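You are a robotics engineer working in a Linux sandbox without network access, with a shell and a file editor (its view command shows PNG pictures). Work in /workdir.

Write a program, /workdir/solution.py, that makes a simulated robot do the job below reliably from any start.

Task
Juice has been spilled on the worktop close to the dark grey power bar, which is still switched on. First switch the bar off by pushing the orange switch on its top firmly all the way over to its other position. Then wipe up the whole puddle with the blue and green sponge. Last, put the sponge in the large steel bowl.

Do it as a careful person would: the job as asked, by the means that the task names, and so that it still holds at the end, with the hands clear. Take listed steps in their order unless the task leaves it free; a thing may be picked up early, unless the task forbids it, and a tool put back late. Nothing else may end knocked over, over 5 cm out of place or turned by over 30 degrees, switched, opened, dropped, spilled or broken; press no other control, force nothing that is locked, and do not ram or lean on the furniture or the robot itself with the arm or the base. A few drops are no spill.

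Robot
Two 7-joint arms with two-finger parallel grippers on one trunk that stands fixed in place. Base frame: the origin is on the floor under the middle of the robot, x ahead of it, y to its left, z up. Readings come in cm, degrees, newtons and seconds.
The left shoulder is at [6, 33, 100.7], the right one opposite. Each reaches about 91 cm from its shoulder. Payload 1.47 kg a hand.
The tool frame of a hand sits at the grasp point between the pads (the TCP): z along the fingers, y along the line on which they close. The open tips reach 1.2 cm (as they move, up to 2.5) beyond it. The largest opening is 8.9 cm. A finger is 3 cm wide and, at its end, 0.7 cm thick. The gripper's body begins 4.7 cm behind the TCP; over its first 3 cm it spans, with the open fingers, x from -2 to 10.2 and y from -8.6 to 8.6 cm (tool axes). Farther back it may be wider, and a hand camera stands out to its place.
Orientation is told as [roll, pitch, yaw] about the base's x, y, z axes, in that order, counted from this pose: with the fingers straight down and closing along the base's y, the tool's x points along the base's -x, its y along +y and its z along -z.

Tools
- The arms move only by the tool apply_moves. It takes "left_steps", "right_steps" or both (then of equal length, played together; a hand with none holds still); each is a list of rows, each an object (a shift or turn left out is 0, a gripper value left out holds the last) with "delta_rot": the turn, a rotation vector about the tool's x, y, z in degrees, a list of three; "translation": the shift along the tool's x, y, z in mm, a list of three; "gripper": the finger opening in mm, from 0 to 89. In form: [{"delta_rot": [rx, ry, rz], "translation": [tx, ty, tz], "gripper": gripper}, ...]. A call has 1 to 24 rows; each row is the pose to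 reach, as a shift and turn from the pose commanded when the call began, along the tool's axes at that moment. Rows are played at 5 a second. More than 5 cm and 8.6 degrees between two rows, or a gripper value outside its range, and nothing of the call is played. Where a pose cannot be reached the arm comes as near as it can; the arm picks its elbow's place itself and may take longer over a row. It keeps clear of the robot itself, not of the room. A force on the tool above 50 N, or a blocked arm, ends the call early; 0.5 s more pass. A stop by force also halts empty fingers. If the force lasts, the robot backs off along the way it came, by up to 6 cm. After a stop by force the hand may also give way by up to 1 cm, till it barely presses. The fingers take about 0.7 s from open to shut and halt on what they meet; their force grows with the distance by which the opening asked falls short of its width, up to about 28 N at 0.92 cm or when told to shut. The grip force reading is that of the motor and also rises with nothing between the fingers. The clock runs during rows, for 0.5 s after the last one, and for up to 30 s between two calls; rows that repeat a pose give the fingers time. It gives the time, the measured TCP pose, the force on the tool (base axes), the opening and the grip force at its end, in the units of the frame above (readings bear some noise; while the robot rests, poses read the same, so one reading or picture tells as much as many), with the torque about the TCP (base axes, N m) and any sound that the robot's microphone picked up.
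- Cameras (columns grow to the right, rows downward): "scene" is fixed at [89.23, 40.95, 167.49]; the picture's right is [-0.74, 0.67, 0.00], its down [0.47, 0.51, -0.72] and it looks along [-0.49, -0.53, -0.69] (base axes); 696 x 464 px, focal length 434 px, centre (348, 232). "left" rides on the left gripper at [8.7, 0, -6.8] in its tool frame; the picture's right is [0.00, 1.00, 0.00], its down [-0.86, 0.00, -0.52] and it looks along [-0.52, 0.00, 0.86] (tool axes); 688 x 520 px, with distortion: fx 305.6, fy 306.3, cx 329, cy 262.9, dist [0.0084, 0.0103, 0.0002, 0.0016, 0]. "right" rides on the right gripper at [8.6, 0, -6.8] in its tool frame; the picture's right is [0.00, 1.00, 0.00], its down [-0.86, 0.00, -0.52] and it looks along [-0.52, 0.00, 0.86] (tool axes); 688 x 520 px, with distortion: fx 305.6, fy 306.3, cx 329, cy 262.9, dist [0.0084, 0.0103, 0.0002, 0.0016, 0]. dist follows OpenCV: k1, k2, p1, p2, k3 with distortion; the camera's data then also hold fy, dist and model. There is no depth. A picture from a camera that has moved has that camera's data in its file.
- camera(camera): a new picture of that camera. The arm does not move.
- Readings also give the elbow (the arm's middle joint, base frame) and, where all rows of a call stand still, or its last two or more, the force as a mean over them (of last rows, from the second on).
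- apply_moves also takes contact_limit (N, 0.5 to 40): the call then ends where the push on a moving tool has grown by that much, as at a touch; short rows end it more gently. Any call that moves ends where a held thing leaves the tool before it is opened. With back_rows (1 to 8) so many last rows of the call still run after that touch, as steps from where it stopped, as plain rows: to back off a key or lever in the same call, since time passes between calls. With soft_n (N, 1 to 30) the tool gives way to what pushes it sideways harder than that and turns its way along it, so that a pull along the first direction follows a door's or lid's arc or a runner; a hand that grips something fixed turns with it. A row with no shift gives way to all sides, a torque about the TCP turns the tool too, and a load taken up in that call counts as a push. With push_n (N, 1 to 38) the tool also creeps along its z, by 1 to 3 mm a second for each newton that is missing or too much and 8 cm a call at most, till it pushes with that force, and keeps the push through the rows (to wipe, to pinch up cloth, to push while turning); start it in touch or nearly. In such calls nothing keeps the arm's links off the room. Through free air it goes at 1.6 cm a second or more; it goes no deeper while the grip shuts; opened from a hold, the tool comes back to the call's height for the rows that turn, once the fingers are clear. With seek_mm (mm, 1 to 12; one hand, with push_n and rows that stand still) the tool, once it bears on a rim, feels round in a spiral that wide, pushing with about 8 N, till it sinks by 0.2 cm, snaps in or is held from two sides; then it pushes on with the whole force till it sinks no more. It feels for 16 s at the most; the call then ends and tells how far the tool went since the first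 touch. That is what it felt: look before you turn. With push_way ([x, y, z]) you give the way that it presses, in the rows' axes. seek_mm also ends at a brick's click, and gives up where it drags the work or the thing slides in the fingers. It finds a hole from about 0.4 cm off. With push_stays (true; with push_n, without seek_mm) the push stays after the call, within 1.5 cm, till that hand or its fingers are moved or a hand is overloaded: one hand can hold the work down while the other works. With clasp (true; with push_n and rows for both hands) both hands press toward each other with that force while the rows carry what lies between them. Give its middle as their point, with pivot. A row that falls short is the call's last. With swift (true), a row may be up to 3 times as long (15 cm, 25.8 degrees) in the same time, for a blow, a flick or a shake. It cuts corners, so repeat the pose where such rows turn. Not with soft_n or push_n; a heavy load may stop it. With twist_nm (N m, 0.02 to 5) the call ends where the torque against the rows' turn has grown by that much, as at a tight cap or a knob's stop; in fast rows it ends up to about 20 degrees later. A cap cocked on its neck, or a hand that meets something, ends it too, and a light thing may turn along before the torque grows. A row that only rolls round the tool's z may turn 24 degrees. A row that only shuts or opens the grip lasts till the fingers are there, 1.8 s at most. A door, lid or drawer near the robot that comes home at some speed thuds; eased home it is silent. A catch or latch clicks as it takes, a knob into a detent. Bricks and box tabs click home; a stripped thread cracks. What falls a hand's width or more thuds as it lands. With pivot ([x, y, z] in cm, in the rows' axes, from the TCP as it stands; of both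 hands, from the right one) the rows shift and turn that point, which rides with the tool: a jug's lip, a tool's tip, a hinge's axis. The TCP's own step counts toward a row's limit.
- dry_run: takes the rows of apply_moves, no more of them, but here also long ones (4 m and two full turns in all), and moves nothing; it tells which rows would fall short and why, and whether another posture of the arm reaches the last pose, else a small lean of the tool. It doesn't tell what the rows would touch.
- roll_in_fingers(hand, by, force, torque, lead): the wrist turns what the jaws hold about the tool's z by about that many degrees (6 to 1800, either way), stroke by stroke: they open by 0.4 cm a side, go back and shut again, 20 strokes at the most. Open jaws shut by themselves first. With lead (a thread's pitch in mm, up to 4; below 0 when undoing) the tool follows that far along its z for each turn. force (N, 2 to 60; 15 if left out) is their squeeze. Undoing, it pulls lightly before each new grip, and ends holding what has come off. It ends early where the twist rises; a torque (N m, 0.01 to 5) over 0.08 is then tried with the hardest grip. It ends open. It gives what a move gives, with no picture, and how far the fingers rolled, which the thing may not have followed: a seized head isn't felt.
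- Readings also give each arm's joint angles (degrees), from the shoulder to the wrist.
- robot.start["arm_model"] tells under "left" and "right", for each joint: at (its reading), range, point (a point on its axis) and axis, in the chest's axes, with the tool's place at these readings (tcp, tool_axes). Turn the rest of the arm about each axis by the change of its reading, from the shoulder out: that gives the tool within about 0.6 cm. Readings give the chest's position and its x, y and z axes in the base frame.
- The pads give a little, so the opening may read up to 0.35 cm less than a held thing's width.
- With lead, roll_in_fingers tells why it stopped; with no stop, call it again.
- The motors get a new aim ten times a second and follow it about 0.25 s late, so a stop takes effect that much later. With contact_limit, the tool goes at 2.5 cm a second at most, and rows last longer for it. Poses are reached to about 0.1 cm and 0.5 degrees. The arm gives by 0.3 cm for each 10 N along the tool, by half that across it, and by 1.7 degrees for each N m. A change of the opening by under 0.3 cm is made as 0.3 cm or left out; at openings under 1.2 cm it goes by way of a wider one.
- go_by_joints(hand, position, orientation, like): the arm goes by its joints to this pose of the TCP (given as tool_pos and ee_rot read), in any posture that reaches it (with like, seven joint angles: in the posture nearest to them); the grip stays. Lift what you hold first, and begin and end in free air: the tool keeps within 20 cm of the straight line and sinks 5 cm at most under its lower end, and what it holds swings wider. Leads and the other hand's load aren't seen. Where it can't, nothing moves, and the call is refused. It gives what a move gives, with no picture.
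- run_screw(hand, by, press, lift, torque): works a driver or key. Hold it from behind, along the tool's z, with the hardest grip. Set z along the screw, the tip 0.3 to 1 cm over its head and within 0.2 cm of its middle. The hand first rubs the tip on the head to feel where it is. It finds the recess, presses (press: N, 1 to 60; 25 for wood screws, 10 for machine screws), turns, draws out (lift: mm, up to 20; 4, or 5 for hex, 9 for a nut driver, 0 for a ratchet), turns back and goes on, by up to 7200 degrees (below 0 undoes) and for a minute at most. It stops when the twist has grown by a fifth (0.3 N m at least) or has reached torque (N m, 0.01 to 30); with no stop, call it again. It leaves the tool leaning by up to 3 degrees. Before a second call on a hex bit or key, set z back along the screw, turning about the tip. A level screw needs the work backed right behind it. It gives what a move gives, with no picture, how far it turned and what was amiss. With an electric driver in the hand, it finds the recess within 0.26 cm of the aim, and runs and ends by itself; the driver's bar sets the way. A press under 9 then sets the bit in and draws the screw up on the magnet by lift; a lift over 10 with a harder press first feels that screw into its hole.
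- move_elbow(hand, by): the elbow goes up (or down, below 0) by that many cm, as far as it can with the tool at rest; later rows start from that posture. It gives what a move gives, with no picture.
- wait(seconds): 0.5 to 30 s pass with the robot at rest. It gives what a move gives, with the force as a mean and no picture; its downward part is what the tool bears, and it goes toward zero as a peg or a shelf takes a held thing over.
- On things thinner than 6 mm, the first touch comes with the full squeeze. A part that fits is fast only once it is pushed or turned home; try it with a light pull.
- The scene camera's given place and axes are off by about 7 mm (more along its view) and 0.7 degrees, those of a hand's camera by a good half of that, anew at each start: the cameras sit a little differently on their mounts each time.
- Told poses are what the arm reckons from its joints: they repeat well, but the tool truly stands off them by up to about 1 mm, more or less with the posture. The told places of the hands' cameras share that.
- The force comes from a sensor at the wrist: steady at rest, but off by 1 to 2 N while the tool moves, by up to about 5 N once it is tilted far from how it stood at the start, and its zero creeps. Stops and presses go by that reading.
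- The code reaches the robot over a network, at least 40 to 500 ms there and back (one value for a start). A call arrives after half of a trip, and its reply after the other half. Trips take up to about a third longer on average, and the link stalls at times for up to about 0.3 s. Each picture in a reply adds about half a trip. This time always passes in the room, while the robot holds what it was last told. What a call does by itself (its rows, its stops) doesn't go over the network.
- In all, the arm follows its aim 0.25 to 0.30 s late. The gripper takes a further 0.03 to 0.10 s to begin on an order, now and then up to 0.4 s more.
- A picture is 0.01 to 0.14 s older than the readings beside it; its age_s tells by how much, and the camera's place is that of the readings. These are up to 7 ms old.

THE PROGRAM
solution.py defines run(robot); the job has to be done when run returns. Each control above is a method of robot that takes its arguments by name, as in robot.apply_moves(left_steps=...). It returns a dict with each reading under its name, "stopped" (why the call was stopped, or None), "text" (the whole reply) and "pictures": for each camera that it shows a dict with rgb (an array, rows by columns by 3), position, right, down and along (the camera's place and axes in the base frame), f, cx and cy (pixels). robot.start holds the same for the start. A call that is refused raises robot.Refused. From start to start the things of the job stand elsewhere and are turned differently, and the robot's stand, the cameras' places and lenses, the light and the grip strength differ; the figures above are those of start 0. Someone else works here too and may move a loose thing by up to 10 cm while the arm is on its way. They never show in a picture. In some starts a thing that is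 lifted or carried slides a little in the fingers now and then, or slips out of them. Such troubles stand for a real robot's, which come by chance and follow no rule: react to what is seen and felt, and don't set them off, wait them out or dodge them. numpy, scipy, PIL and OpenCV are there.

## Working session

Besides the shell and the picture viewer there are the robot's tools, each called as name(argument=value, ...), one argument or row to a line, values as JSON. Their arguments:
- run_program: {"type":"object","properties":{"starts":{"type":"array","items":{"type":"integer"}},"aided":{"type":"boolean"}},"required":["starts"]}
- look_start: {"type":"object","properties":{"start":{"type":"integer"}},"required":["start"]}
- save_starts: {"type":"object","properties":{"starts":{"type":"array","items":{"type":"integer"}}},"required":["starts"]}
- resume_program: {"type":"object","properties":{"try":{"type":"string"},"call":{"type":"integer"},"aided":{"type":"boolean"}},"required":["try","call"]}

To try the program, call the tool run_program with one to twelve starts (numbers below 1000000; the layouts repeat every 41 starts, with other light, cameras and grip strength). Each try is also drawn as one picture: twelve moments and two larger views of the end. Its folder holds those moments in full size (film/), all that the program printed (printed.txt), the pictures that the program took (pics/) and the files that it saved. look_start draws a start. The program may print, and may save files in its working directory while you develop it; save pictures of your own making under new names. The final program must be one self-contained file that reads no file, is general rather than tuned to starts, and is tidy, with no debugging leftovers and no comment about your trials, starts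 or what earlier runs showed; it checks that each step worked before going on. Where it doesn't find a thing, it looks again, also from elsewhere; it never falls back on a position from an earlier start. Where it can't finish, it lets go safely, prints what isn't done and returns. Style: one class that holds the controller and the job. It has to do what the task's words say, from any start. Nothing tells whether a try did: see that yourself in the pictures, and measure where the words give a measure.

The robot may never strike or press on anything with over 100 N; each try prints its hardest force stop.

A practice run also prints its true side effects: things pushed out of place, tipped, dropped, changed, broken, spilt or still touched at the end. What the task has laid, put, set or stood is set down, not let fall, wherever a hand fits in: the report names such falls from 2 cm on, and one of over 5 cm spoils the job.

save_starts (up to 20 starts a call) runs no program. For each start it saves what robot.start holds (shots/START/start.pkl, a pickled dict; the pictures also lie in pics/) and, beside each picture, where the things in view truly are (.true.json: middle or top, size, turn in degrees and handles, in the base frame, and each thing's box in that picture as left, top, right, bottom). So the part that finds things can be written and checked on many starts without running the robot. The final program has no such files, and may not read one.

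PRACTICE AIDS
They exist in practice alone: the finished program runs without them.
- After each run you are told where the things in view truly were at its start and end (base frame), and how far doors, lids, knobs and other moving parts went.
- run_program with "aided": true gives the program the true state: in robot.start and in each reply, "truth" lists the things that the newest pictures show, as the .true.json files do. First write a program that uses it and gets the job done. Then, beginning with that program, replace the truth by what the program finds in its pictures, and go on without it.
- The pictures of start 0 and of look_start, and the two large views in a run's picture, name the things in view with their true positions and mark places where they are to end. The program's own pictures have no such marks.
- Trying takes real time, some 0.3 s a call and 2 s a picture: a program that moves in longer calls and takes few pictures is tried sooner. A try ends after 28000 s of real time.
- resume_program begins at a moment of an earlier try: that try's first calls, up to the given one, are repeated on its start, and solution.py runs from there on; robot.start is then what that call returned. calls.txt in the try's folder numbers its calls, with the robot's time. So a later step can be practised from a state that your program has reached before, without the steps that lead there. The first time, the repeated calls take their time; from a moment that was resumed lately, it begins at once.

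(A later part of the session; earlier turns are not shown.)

View /workdir/view/a.png

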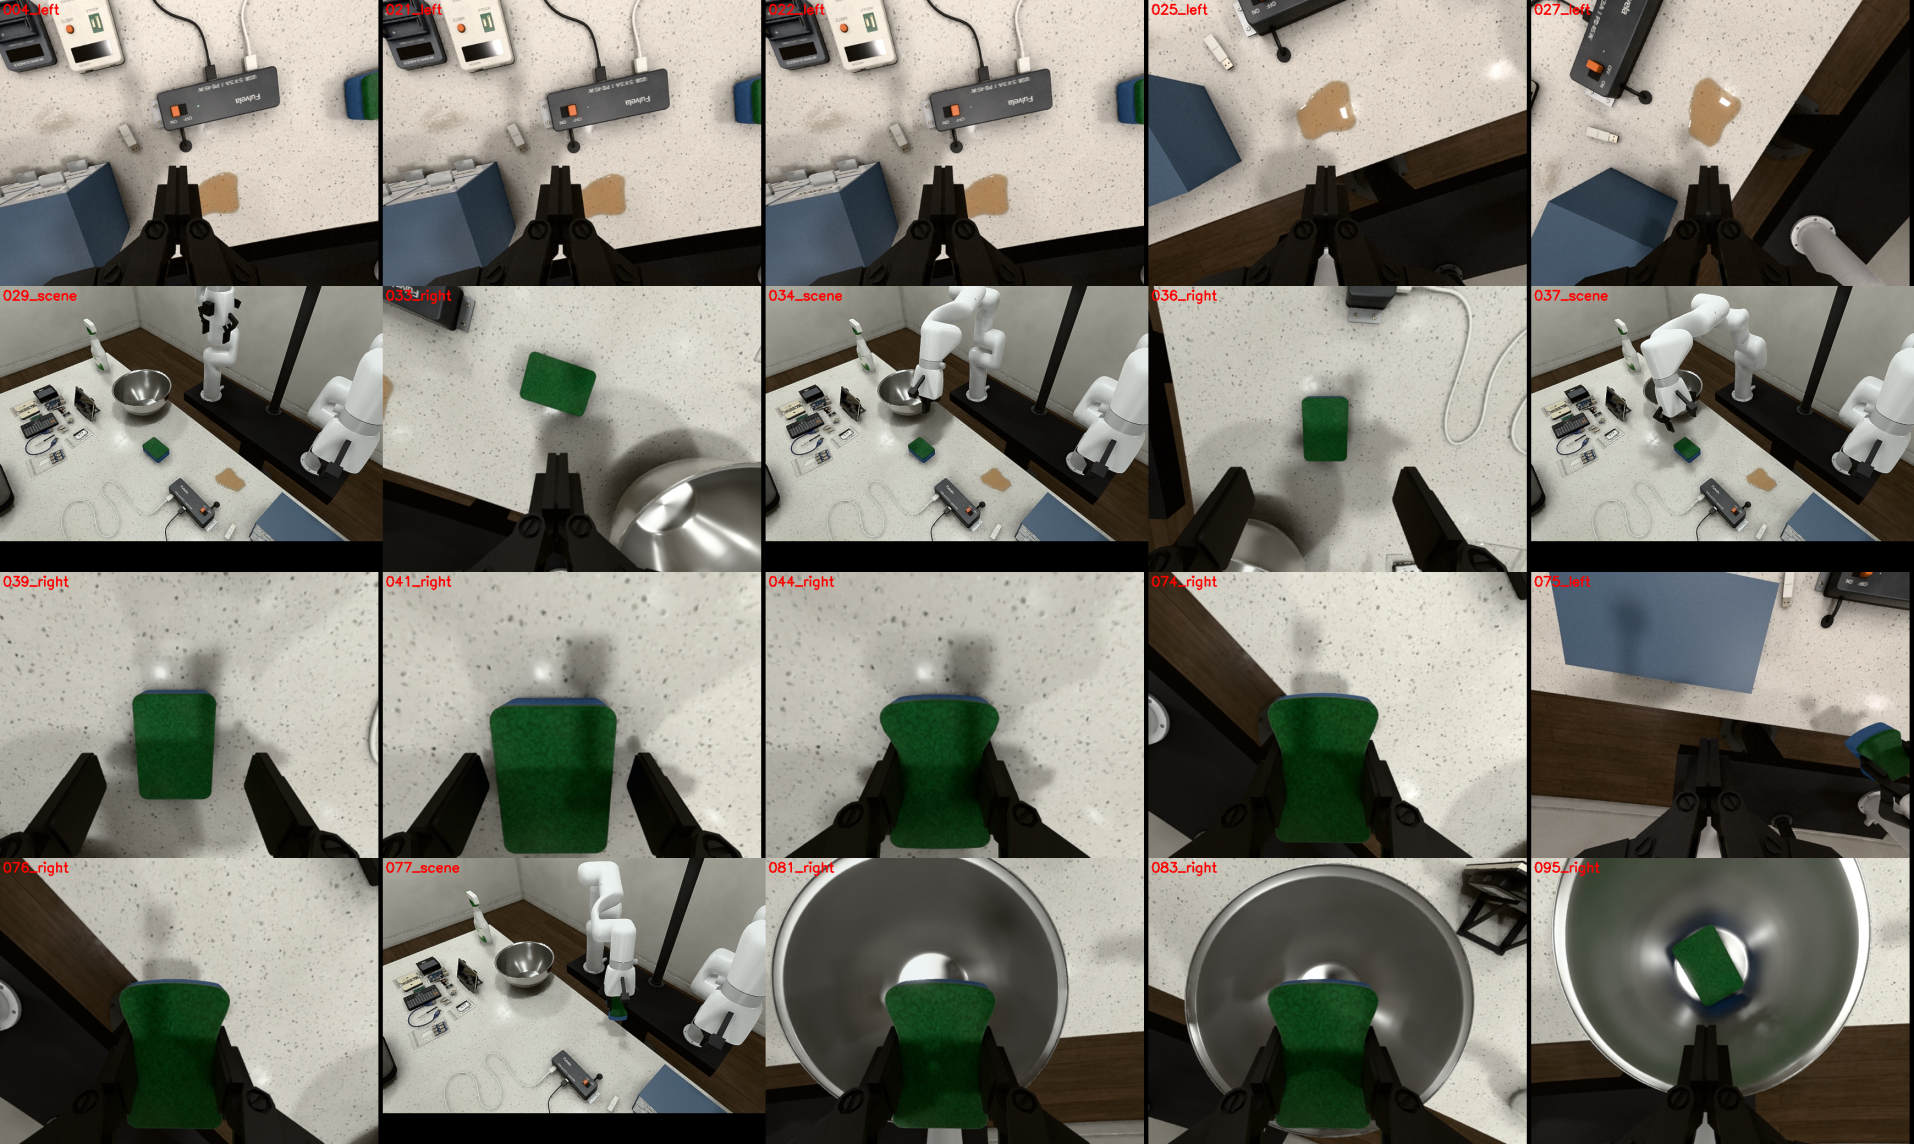

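```bash
cd /workdir; wc -l main.py; cat main.py
```

```text
811 main.py
"""Switch the power bar off, wipe up the juice, and lay the sponge in the steel bowl.

The left hand works the switch and the right hand the sponge. Units are cm, degrees and newtons,
in the base frame. A hand's pose is [x, y, z, heading, lean]: heading is the direction in which
the hand's camera stands out, and lean tips the fingers from straight down toward that side.
"""
import itertools
from types import SimpleNamespace

import cv2
import numpy as np
from scipy.spatial.transform import Rotation

# The robot
FINGERS_DOWN = np.diag([-1.0, 1.0, -1.0])
WRIST_BEHIND, WRIST_ASIDE = 24.7, 7.6       # the wrist joint, from the TCP
MAX_STRETCH = 62.5                          # shoulder to wrist, with the elbow still bent
MAX_TWIST = 150.0                           # heading, from the line out of the shoulder

# The things
TOP = 90.0                                  # height of the worktop
BAR_LENGTH, BAR_WIDTH, BAR_HEIGHT = 17.3, 5.6, 3.4
SWITCH_TOP = TOP + 4.4
SWITCH_ON, SWITCH_OFF = 2.3, 3.3            # the switch's middle, from the bar's end
BAR_PARTS = (((0.0, 17.3), (-2.8, 2.8), 3.4),       # along, across, height: housing,
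             ((1.6, 4.0), (-0.9, 0.9), 4.4),        # switch,
             ((2.0, 4.0), (-7.3, -2.8), 2.5),       # mains cord,
             ((7.4, 15.8), (2.8, 6.0), 1.7))        # plugs
SPONGE_RESTS = ((9.5, 6.5, 3.2), (9.5, 3.2, 6.5), (6.5, 3.2, 9.5))      # length, width, height
BOWL_HEIGHTS = (0.5, 1.5, 3.0, 5.0, 7.5, 10.0, 12.5)
BOWL_RADII = (5.2, 6.8, 8.4, 9.9, 11.1, 11.9, 12.7)
RIM = TOP + BOWL_HEIGHTS[-1]

# The work
TRAVEL = RIM + 6.0                          # an empty hand's TCP passes over everything here
LOOK_HEIGHT, LOOK_LEAN = 28.0, 20.0
LEANS = (8.0, 12.0, 16.0, 20.0, 24.0)
SWITCH_FORCE = 12.0
WIPE_FORCE = 5.0


class SpillJob:
    """The controller of both arms, what they see, and the job."""

    def __init__(self, robot):
        self.robot = robot
        self.state = robot.start
        self.shoulder, self.lens, self.aim, self.pose = {}, {}, {}, {}
        for hand in ("left", "right"):
            joint = robot.start["arm_model"][hand]["point"][0]
            self.shoulder[hand] = np.add(robot.start["chest position"], joint)
            place, axes = self.measured(hand)
            self.lens[hand] = axes.T @ (robot.start["pictures"][hand]["position"] - place)
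            self.take_measured_pose(hand)
        self.bar = self.bowl = self.puddle = self.sponge = self.grasp = None
        self.to_do = ["switch the bar off", "wipe up the puddle", "put the sponge in the bowl"]

    # ------------------------------------------------------------------ geometry

    @staticmethod
    def unit(angle):
        return np.array([np.cos(np.radians(angle)), np.sin(np.radians(angle))])

    @staticmethod
    def wrap(angle, period=360.0):
        return (angle + period / 2) % period - period / 2

    @staticmethod
    def axes_of(pose):
        turn = Rotation.from_euler("yz", [-pose[4], pose[3]], degrees=True).as_matrix()
        return turn @ np.diag([1.0, -1.0, -1.0])

    @staticmethod
    def raised(pose, by):
        return pose + np.array([0, 0, by, 0, 0])

    @staticmethod
    def at_height(pose, z):
        return np.r_[pose[:2], z, pose[3:]]

    @staticmethod
    def fill(*ranges, spacing=1.7):
        """Points that fill a box, its corners included."""
        ticks = [np.linspace(a, b, int(np.ceil((b - a) / spacing)) + 1) for a, b in ranges]
        return np.stack(np.meshgrid(*ticks), -1).reshape(-1, len(ranges))

    def lay(self, points, origin, angle):
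        """Points given along and across a thing, in the base frame."""
        out = np.array(points, float)
        out[..., :2] = origin + out[..., :1] * self.unit(angle) + out[..., 1:2] * self.unit(angle + 90)
        return out

    @staticmethod
    def between(start, end, step, turn):
        """Evenly spaced poses after start, up to end."""
        change = end - start
        count = max(1, np.linalg.norm(change[:3]) / step, np.linalg.norm(change[3:]) / turn)
        return list(np.linspace(start, end, int(np.ceil(count)) + 1)[1:])

    def bearing(self, hand, place):
        dx, dy = place[:2] - self.shoulder[hand][:2]
        return np.degrees(np.arctan2(dy, dx))

    def facing(self, hand, place, heading):
        """The same heading, counted so that the wrist turns to it within its range."""
        bearing = self.bearing(hand, place)
        return bearing + self.wrap(heading - bearing)

    def reaches(self, hand, pose):
        fingers = self.axes_of(pose)[:, 2]
        arm = pose[:3] - WRIST_BEHIND * fingers - self.shoulder[hand]
        stretch = np.hypot(arm @ fingers, np.linalg.norm(np.cross(arm, fingers)) - WRIST_ASIDE)
        return stretch < MAX_STRETCH and abs(pose[3] - self.bearing(hand, pose)) < MAX_TWIST

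    def pulled_in(self, hand, pose):
        """The pose, drawn toward the shoulder until the arm reaches it."""
        pose = pose.copy()
        for _ in range(40):
            if self.reaches(hand, pose):
                break
            pose[:2] -= self.unit(self.bearing(hand, pose))
        return pose

    @staticmethod
    def tip_reach(opening):
        """How far the fingertips stand beyond the TCP."""
        return np.sqrt(5.5 ** 2 - (opening / 2 - 0.9) ** 2) - 3.02

    def tip_drop(self, opening, lean):
        """How far the fingertips' lowest corner lies below the TCP."""
        return self.unit(abs(lean)) @ (self.tip_reach(opening), 1.5)

    def hand_shape(self, opening):
        """Points of a hand, in its tool frame."""
        pad, tip = opening / 2, self.tip_reach(opening)
        knuckle = np.interp(opening, (0, 4.5, 8.9), (5.4, 7.5, 8.7))
        back = np.interp(opening, (0, 4.5, 8.9), (-4.4, -5.0, -6.6))
        lens_x, _, lens_z = self.lens["right"]
        boxes = (((-1.5, 1.5), (pad, pad + 0.7), (tip - 2, tip)),
                 ((-1.6, 1.6), (pad, pad + 1.4), (tip - 5.5, tip - 2)),
                 ((-1.8, 1.8), (pad, (pad + 2 + knuckle) / 2), (back, (tip - 4.6 + back) / 2)),
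                 ((-1.8, 1.8), (pad, knuckle), (back - 1.5, back)),
                 ((-3.9, 3.9), (0, 5.7), (-16, -4.7)),
                 ((-6.4, -3.9), (0, 2.3), (-12.2, -8.4)),
                 ((lens_x - 1.7, lens_x + 2), (0, 2.2), (lens_z - 3.2, lens_z + 0.2)),
                 ((-4.5, 4.5), (0, 4.5), (-22, -16)))
        half = np.vstack([self.fill(*box) for box in boxes])
        return np.vstack([half, half * (1, -1, 1)])

    def clearance(self, points):
        """The least distance of the points from the bar and from the bowl's wall."""
        least = 5.0
        low = points[points[:, 2] < SWITCH_TOP + least]
        if len(low):
            local = np.c_[self.lay(low[:, :2] - self.bar.end, 0, -self.bar.angle), low[:, 2] - TOP]
            for along, across, height in BAR_PARTS:
                outside = np.maximum((along[0], across[0], -9) - local, local - (along[1], across[1], height))
                least = min(least, np.linalg.norm(np.maximum(outside, 0), axis=1).min())
        if self.bowl is not None:
            radius = np.linalg.norm(points[:, :2] - self.bowl, axis=1)
            near = (radius < BOWL_RADII[-1] + least) & (points[:, 2] < RIM + least)
            if near.any():
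                heights = np.linspace(BOWL_HEIGHTS[0], BOWL_HEIGHTS[-1], 20)
                wall = np.interp(heights, BOWL_HEIGHTS, BOWL_RADII)
                gaps = np.hypot(radius[near, None] - wall, points[near, 2:] - TOP - heights)
                least = min(least, gaps.min() - 0.3)
        return least

    def clearance_along(self, shape, poses):
        """The least clearance of a shape that rides with the tool along straight legs."""
        steps = [poses[0]]
        for pose in poses[1:]:
            steps += self.between(steps[-1], pose, 2.0, 10.0)
        return min(self.clearance(pose[:3] + shape @ self.axes_of(pose).T) for pose in steps)

    # ------------------------------------------------------------------ controller

    def measured(self, hand):
        turn = Rotation.from_euler("xyz", self.state[hand + "_ee_rot"], degrees=True)
        return np.array(self.state[hand + "_tool_pos"], float), turn.as_matrix() @ FINGERS_DOWN

    def take_measured_pose(self, hand):
        place, axes = self.aim[hand] = self.measured(hand)
        heading = self.facing(hand, place, np.degrees(np.arctan2(axes[1, 0], axes[0, 0])))
        self.pose[hand] = np.r_[place, heading, np.degrees(np.arcsin(axes[2, 0]))]

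    def play(self, hand, poses, opening=None, **options):
        """Runs one call's rows; True if the hand went through all of them."""
        place, axes = self.aim[hand]
        rows = []
        for pose in poses:
            turn = Rotation.from_matrix(axes.T @ self.axes_of(pose)).as_rotvec(degrees=True)
            rows.append({"translation": (10 * axes.T @ (pose[:3] - place)).tolist(), "delta_rot": turn.tolist()})
            if opening is not None:
                rows[-1]["gripper"] = 10 * opening
        self.state = self.robot.apply_moves(**{hand + "_steps": rows}, **options)
        if self.state["stopped"] or "out of reach" in self.state["text"]:
            self.take_measured_pose(hand)
            return False
        self.pose[hand] = poses[-1].copy()
        self.aim[hand] = poses[-1][:3].copy(), self.axes_of(poses[-1])
        return True

    def go(self, hand, *targets, step=3.5, turn=7.5, **options):
        """Moves through the targets along straight legs; True if the hand got there."""
        poses = [self.pose[hand]]
        for target in targets:
            poses += self.between(poses[-1], target, step, turn)
        return all(self.play(hand, poses[i:i + 20], **options) for i in range(1, len(poses), 20))

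    def set_opening(self, hand, opening):
        self.play(hand, [self.pose[hand]] * 4, opening=opening)

    def force(self, hand):
        self.state = self.robot.wait(seconds=0.5)
        return np.array(self.state[hand + "_ft_force"])

    def lower_to_touch(self, hand, lowest, limit):
        """Goes down until something bears the hand; True at a touch above the lowest height."""
        free = self.force(hand)[2]
        for _ in range(3):
            if self.go(hand, self.at_height(self.pose[hand], lowest), step=0.3, contact_limit=limit):
                return False
            if self.force(hand)[2] - free > 0.15 * limit:
                break
        return True

    def travel(self, hand, target, **options):
        """Takes an empty hand to a pose, over everything on the worktop."""
        legs = [target]
        if self.pose[hand][2] < TRAVEL - 0.5:
            legs.insert(0, self.at_height(self.pose[hand], TRAVEL))
        if target[2] < TRAVEL - 0.5:
            legs.insert(-1, self.at_height(target, TRAVEL))
        return self.go(hand, *[self.pulled_in(hand, leg) for leg in legs[:-1]], target, **options)

    def park(self, hand):
        side = 1 if hand == "left" else -1
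        place = self.shoulder[hand] + (38, 6 * side, 16)
        self.travel(hand, np.r_[place, self.bearing(hand, place), 10.0])

    # ------------------------------------------------------------------ cameras

    def view(self, camera, picture=None):
        """A picture as brightness and two colour ratios, with the worktop as white."""
        picture = picture or self.robot.camera(camera=camera)["pictures"][camera]
        rgb = cv2.GaussianBlur(picture["rgb"].astype(np.float32), (0, 0), 0.7) + 4
        total = rgb.sum(-1)
        rgb /= np.median(rgb[total >= np.percentile(total, 70)], axis=0)
        matrix = np.array([[picture["f"], 0, picture["cx"]],
                           [0, picture.get("fy", picture["f"]), picture["cy"]], [0, 0, 1.0]])
        view = SimpleNamespace(
            place=np.array(picture["position"]), matrix=matrix,
            axes=np.array([picture["right"], picture["down"], picture["along"]]),
            distortion=np.array(picture.get("dist", np.zeros(5)), float), light=rgb.max(-1),
            red=np.log(rgb[..., 0] / rgb[..., 1]), blue=np.log(rgb[..., 2] / rgb[..., 1]))
        near_fingers = np.zeros(total.shape, np.uint8)
        if camera != "scene":
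            place, axes = self.measured(camera)
            fingers = self.hand_shape(self.state[camera + "_width"])
            for pixel in self.pixels(view, place + fingers[np.abs(fingers[:, 0]) < 2] @ axes.T):
                cv2.circle(near_fingers, pixel.astype(int).tolist(), 45, 1, -1)
        view.hidden = (near_fingers > 0) & (view.light < 0.3)
        return view

    def look_down(self, hand, place, height=LOOK_HEIGHT, swing=0.0):
        """Brings an empty hand's camera over a place, fingers shut, and takes a picture."""
        pose = np.r_[place[:2], TOP + height, self.bearing(hand, place) + swing, LOOK_LEAN]
        pose[:3] -= self.axes_of(pose) @ self.lens[hand]
        self.travel(hand, self.pulled_in(hand, pose), opening=0)
        return self.view(hand)

    def search(self, hand, find, views=()):
        """Finds a thing in the views, or else from several places over the worktop."""
        side = 1 if hand == "left" else -1
        places = [self.shoulder[hand][:2] + (x, y * side) for x, y in ((45, -22), (58, -20), (48, 0), (40, -40))]
        for view in itertools.chain(views, (self.look_down(hand, place, 38.0) for place in places)):
            found = find(view)
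            if found is not None:
                return found
        return None

    @staticmethod
    def pixels(view, points):
        local = (points - view.place) @ view.axes.T
        x, y = np.moveaxis(local[..., :2] / np.maximum(local[..., 2:], 1e-3), -1, 0)
        k1, k2, p1, p2, k3 = view.distortion
        square = np.minimum(x * x + y * y, 4.0)
        gain = 1 + square * (k1 + square * (k2 + square * k3))
        bent = np.stack([x * gain + 2 * p1 * x * y + p2 * (square + 2 * x * x),
                         y * gain + 2 * p2 * x * y + p1 * (square + 2 * y * y)], -1)
        return np.clip(bent * np.diag(view.matrix)[:2] + view.matrix[:2, 2], -999, 9999).astype(np.float32)

    def sample(self, view, image, points):
        """The image's values where the points show in it; nan outside the picture."""
        where = self.pixels(view, points).reshape(len(points), -1, 2)
        values = cv2.remap(image.astype(np.float32), where, None, cv2.INTER_LINEAR, borderValue=np.nan)
        return values.reshape(points.shape[:-1])

    @staticmethod
    def on_level(view, pixels, z):
        """Where the pixels' rays meet the level z."""
        flat = cv2.undistortPoints(pixels.reshape(-1, 1, 2).astype(float), view.matrix, view.distortion)
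        rays = np.c_[flat.reshape(-1, 2), np.ones(len(flat))] @ view.axes
        reach = (z - view.place[2]) / np.minimum(rays[:, 2:], -0.05)
        return (view.place + rays * reach)[:, :2].astype(np.float32)

    @staticmethod
    def outlines(mask, least_pixels):
        found, _ = cv2.findContours(mask.astype(np.uint8), cv2.RETR_EXTERNAL, cv2.CHAIN_APPROX_NONE)
< truncated lines 313-516 >
... + BOWL_HEIGHTS[0] * self.is_in_bowl(sponge)
        squeeze = 0.68 * width
        needed = self.wipe_path() if "wipe up the puddle" in self.to_do else []
        plans = []
        for lean in LEANS:
            z = base + height - 2.5 + self.tip_drop(squeeze, lean)
            if not all(self.reaches("right", np.r_[p, z + 4, self.wipe_heading(), lean]) for p in needed):
                continue
            for flip, spare in itertools.product((0, 180), (2.35, 1.6)):
                heading = self.facing("right", sponge.place, sponge.angle + flip)
                ahead = 1.3 * self.unit(lean)[1]
                pose = np.r_[sponge.place - ahead * self.unit(heading), z, heading, lean]
                if self.reaches("right", pose) and self.reaches("right", self.raised(pose, 7)):
                    room = self.clearance_along(self.hand_shape(width + spare), [pose, self.raised(pose, 10)])
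                    twist = abs(heading - self.bearing("right", pose))
                    if room >= margin:
                        plans.append(SimpleNamespace(
                            pose=pose, opening=width + spare, squeeze=squeeze, ahead=ahead, room=room,
                            merit=min(room, 2.5) + 1.2 * spare - twist / 120 - lean / 60))
        return max(plans, key=lambda plan: plan.merit, default=None)

    def plan_slide(self, view):
        """The least slide of the sponge over free worktop that makes room for a grasp."""
        sponge = self.sponge
        free = (view.light > 0.42) & (view.blue < 0.12) | self.sponge_colours(view)[1]
        fingers = self.hand_shape(2.0)
        cramped = min(self.clearance(self.sponge_body(sponge)), 0.6) - 0.1
        moves = itertools.product((2.5, 4.0, 6.0, 8.0, 11.0), np.arange(0, 360, 22.5), (0, -25, 25, -50, 50))
        for distance, direction, turn in sorted(moves, key=lambda move: move[0] + 0.06 * abs(move[2])):
            shift = distance * self.unit(direction)
            stages = [SimpleNamespace(place=sponge.place + part * shift, angle=sponge.angle + part * turn,
                                      shape=sponge.shape) for part in (0.15, 0.3, 0.6, 1.0)]
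            bodies = [self.sponge_body(stage) for stage in stages]
            if self.clearance(np.vstack(bodies)) < cramped or self.clearance(bodies[-1]) < 1.0:
                continue
            footprint = bodies[-1][bodies[-1][:, 2] == TOP]
            if np.nan_to_num(self.sample(view, free, footprint)).mean() < 0.85:
                continue
            if self.plan_grasp(stages[-1], 1.8) is None:
                continue
            for lean, swing in itertools.product((0.0, 10.0, 20.0, 30.0), (0, 45, -45, 90, -90)):
                heading = self.bearing("right", sponge.place) + swing
                z = TOP + sponge.shape[2] + self.tip_drop(2.0, lean)
                back = self.tip_reach(2.0) * self.unit(lean)[1]
                start, end = (np.r_[place - back * self.unit(angle), z, angle, lean]
                              for place, angle in ((sponge.place, heading), (sponge.place + shift, heading + turn)))
                legs = [self.raised(start, 7), start, end, self.raised(end, 7)]
                if all(self.reaches("right", leg) for leg in legs) and self.clearance_along(fingers, legs) > 1.0:
                    return start, end
        return None

    def approach(self, pose, opening):
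        """Hovers over the sponge and looks once more; True if nothing was moved meanwhile."""
        self.travel("right", self.pulled_in("right", self.at_height(pose, TRAVEL)), opening=opening)
        bowl = self.bowl
        view = self.view("right")
        self.update_bowl(view)
        if bowl is not None and np.linalg.norm(self.bowl - bowl) > 3:
            return False
        return self.go("right", self.raised(pose, 7), self.raised(pose, 4.5)) and self.sponge_stayed(1.2)

    def sponge_stayed(self, tolerance):
        seen = self.find_sponge(self.view("right"))
        return seen is not None and np.linalg.norm(seen.place - self.sponge.place) < tolerance + seen.misfit / 2

    def slide_sponge(self, start, end):
        """Presses lightly on the sponge's top and draws it along."""
        if self.approach(start, 2.0):
            self.go("right", self.raised(start, 1.2), step=1.5)
            if self.lower_to_touch("right", start[2] - 1.0, 3.0):
                z = self.pose["right"][2] - 0.3
                self.go("right", self.at_height(start, z), self.at_height(end, z), step=0.6, turn=3.0)
        self.go("right", self.raised(self.pose["right"], 3), step=1.0)

    def pick_up(self, guess=None):
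        """Takes the sponge and lifts it a little; slides it first where the fingers have no room."""
        for attempt in range(10):
            view = self.locate_sponge(guess)
            guess = self.sponge.place
            plan = self.plan_grasp(self.sponge, 1.0)
            if plan is None:
                slide = self.plan_slide(view)
                if slide:
                    self.slide_sponge(*slide)
                    guess = slide[1][:2]
                    continue
                plan = self.plan_grasp(self.sponge, 0.2)
            if plan is None:
                raise RuntimeError("there is no room to take the sponge")
            if self.approach(plan.pose, plan.opening) and self.close_on_sponge(plan):
                return
        raise RuntimeError("the sponge could not be taken")

    def close_on_sponge(self, plan):
        if not self.go("right", plan.pose, step=0.5, contact_limit=5.0):
            return False
        if not self.sponge_stayed(1.5):
            return False
        empty = self.state["right_gripper_force"]
        self.set_opening("right", plan.squeeze)
        plan.force = self.state["right_gripper_force"]
        if plan.force > empty + 2.0:
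            plan.body = (self.sponge_body(self.sponge) - plan.pose[:3]) @ self.axes_of(plan.pose)
            plan.shape = np.vstack([self.hand_shape(plan.squeeze), plan.body])
            plan.height = plan.pose[2] - BOWL_HEIGHTS[0] * self.is_in_bowl(self.sponge)
            plan.seat = self.sponge_colours(self.view("right"))[1]
            self.grasp = plan
            self.go("right", self.raised(plan.pose, 2.5), step=0.7)
            if self.is_held():
                return True
        self.let_go(plan.opening)
        return False

    def is_held(self):
        """True while the fingers still bear on the sponge."""
        if self.grasp and self.state["right_gripper_force"] < 0.3 * self.grasp.force:
            self.grasp = None
        return self.grasp is not None

    def seating(self, view):
        """How well the sponge's outline in the hand's view agrees with that at the grasp, 0 to 1."""
        now = self.sponge_colours(view)[1]
        return (now & self.grasp.seat).sum() / max((now | self.grasp.seat).sum(), 1)

    def let_go(self, opening):
        """Opens the fingers and draws the hand straight up."""
        self.grasp = None
        self.set_opening("right", opening)
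        here = self.pose["right"]
        self.go("right", self.raised(here, 3.5), step=1.0)
        self.go("right", self.pulled_in("right", self.at_height(here, TRAVEL)), step=2.5)

    def set_down(self, height):
        """Lowers the held sponge until it is borne, and lets go; height is the TCP's then."""
        grasp = self.grasp
        if self.pose["right"][2] > height + 2.0:
            self.go("right", self.at_height(self.pose["right"], height + 2.0), step=0.6, contact_limit=6.0)
        if self.is_held():
            self.lower_to_touch("right", height - 0.5, 2.5)
        self.let_go(min(grasp.opening, grasp.squeeze / 0.68 + 1.4))

    def carry(self, target):
        """Takes the held sponge to a pose, no higher than needed; True if it is still held there."""
        here = self.pose["right"]
        for lift in (2.5, 6.0, 10.0, 15.0):
            z = max(self.grasp.height + lift, target[2])
            legs = [self.pulled_in("right", self.at_height(pose, z)) for pose in (here, target)]
            if self.clearance_along(self.grasp.shape, legs) > 1.5:
                break
        self.go("right", *legs, target, step=2.5, turn=6.0)
        return self.is_held()

    # ------------------------------------------------------------------ wiping

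    def survey_puddle(self):
        found = self.search("left", self.find_puddle, map(self.view, ("left", "scene", "right")))
        if found is None:
            raise RuntimeError("the puddle was not found")
        outlines = [found]
        for swing in (0.0, -40.0):
            outlines.append(self.find_puddle(self.look_down("left", found.mean(0), swing=swing)))
        outlines = [outline for outline in outlines[1:] if outline is not None] or outlines[:1]
        self.puddle = np.vstack(outlines)

    def wipe_heading(self):
        return self.bearing("right", self.puddle.mean(0))

    def wipe_path(self, wet=None):
        """Places for the sponge's middle: strokes to and fro that overlap and overrun the wet points."""
        middle, angle, length, width = self.rectangle(self.puddle if wet is None else wet)
        if self.unit(angle) @ self.unit(self.wipe_heading()) < 0:
            angle += 180
        side = max(width / 2 - 1.0, 0.6)
        lanes = np.linspace(-side, side, int(np.ceil(side / 1.1)) + 1)
        ends = (-length / 2 - 1.0, length / 2 + 0.5)
        return self.lay([(end, lane) for i, lane in enumerate(lanes) for end in ends[::1 if i % 2 == 0 else -1]],
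                        middle, angle)

    def wiping_poses(self, wet):
        """The poses for the strokes, each drawn in as far as reach and room demand."""
        heading, poses = self.wipe_heading(), []
        back = self.grasp.ahead * self.unit(heading)
        for place in self.wipe_path(wet):
            for part in np.linspace(0, 1, 11):
                spot = place + part * (self.puddle.mean(0) - place)
                pose = np.r_[spot - back, self.grasp.height, heading, self.grasp.pose[4]]
                if self.reaches("right", pose) and self.clearance_along(self.grasp.shape, [pose]) > 0.8:
                    break
            poses.append(pose)
        return poses

    def rub(self, poses):
        """Presses the sponge on the worktop and draws it through the poses and back."""
        if not self.carry(self.raised(poses[0], 2.5)):
            return
        free = self.force("right")[2]
        lowest = TOP + self.tip_drop(self.grasp.squeeze, poses[0][4]) - 0.1
        self.lower_to_touch("right", lowest, 3.0)
        for sweep in (poses[1:], poses[-2::-1]):
            for _ in range(3):
                missing = WIPE_FORCE - (self.force("right")[2] - free)
                z = max(self.pose["right"][2] - np.clip(0.09 * missing, -0.3, 0.3), lowest)
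                if abs(missing) < 1.0 or not self.is_held():
                    break
                self.go("right", self.at_height(self.pose["right"], z))
            z = self.pose["right"][2]
            if not self.is_held() or not self.go("right", *[self.at_height(p, z) for p in sweep], step=1.2):
                break
        self.go("right", self.raised(self.pose["right"], 3.0), step=1.0)

    def wipe(self):
        """Wipes until no juice shows; False if the sponge has to be taken anew first."""
        wet = self.puddle
        for _ in range(4):
            self.rub(self.wiping_poses(wet))
            if not self.is_held():
                return False
            heading = self.wipe_heading()
            aside = np.r_[self.puddle.mean(0) - 12.5 * self.unit(heading - 10), self.grasp.height + 9, heading,
                          self.grasp.pose[4]]
            if not self.carry(aside):
                return False
            view = self.view("right")
            left = [points for points in map(self.juice_left, (view, self.view("left"))) if points is not None]
            if not left:
                return True
            wet = np.vstack(left)
        raise RuntimeError("some juice does not come off")

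    # ------------------------------------------------------------------ the bowl

    def bowl_pose(self):
        """The pose that holds the sponge on the bowl's floor with the hand clearest of its wall."""
        hand, lean = self.hand_shape(self.grasp.opening), self.grasp.pose[4]
        z = self.grasp.height + BOWL_HEIGHTS[0]
        poses = []
        for swing, shift in itertools.product((0, -30, 30), (0.0, -0.6, 0.6)):
            heading = self.bearing("right", self.bowl) + swing
            poses.append(np.r_[self.bowl + (shift - self.grasp.ahead) * self.unit(heading), z, heading, lean])
        return max(poses, key=lambda pose: (self.reaches("right", self.raised(pose, 15)),
                                            min(self.clearance_along(hand, [pose]), 1.8)))

    def stow(self):
        """Sets the held sponge down in the bowl; True if it was let go there."""
        if not self.update_bowl(self.view("right")) and not self.update_bowl(self.view("left")):
            raise RuntimeError("the bowl was not found")
        for _ in range(5):
            pose = self.bowl_pose()
            if not self.carry(self.raised(pose, 15)):
                return False
            if self.update_bowl(self.view("right")) and np.linalg.norm(self.bowl_pose()[:2] - pose[:2]) < 2.5:
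                break
        else:
            raise RuntimeError("the bowl could not be seen from above")
        pose = self.bowl_pose()
        self.go("right", self.raised(pose, 13.5), step=1.5)
        if not self.is_held():
            return False
        self.set_down(pose[2])
        return True

    # ------------------------------------------------------------------ the job

    def work(self):
        self.switch_off()
        self.to_do.remove("switch the bar off")
        self.survey_puddle()
        self.park("left")
        for _ in range(8):
            self.pick_up()
            if "wipe up the puddle" in self.to_do:
                if not self.wipe():
                    continue
                self.to_do.remove("wipe up the puddle")
            if self.stow():
                self.locate_sponge(self.bowl)
                if self.is_in_bowl(self.sponge):
                    self.to_do.remove("put the sponge in the bowl")
                    return
        raise RuntimeError("the sponge keeps slipping away")

    def run(self):
        try:
            self.work()
        except (RuntimeError, self.robot.Refused) as trouble:
            print("Stopped:", trouble)
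        try:
            if self.grasp:
                self.set_down(self.grasp.height)
            for hand in ("left", "right"):
                self.park(hand)
        except self.robot.Refused as trouble:
            print("The hands could not be drawn back:", trouble)
        print("Not done: " + "; ".join(self.to_do) if self.to_do else "The job is done.")


def run(robot):
    SpillJob(robot).run()
```

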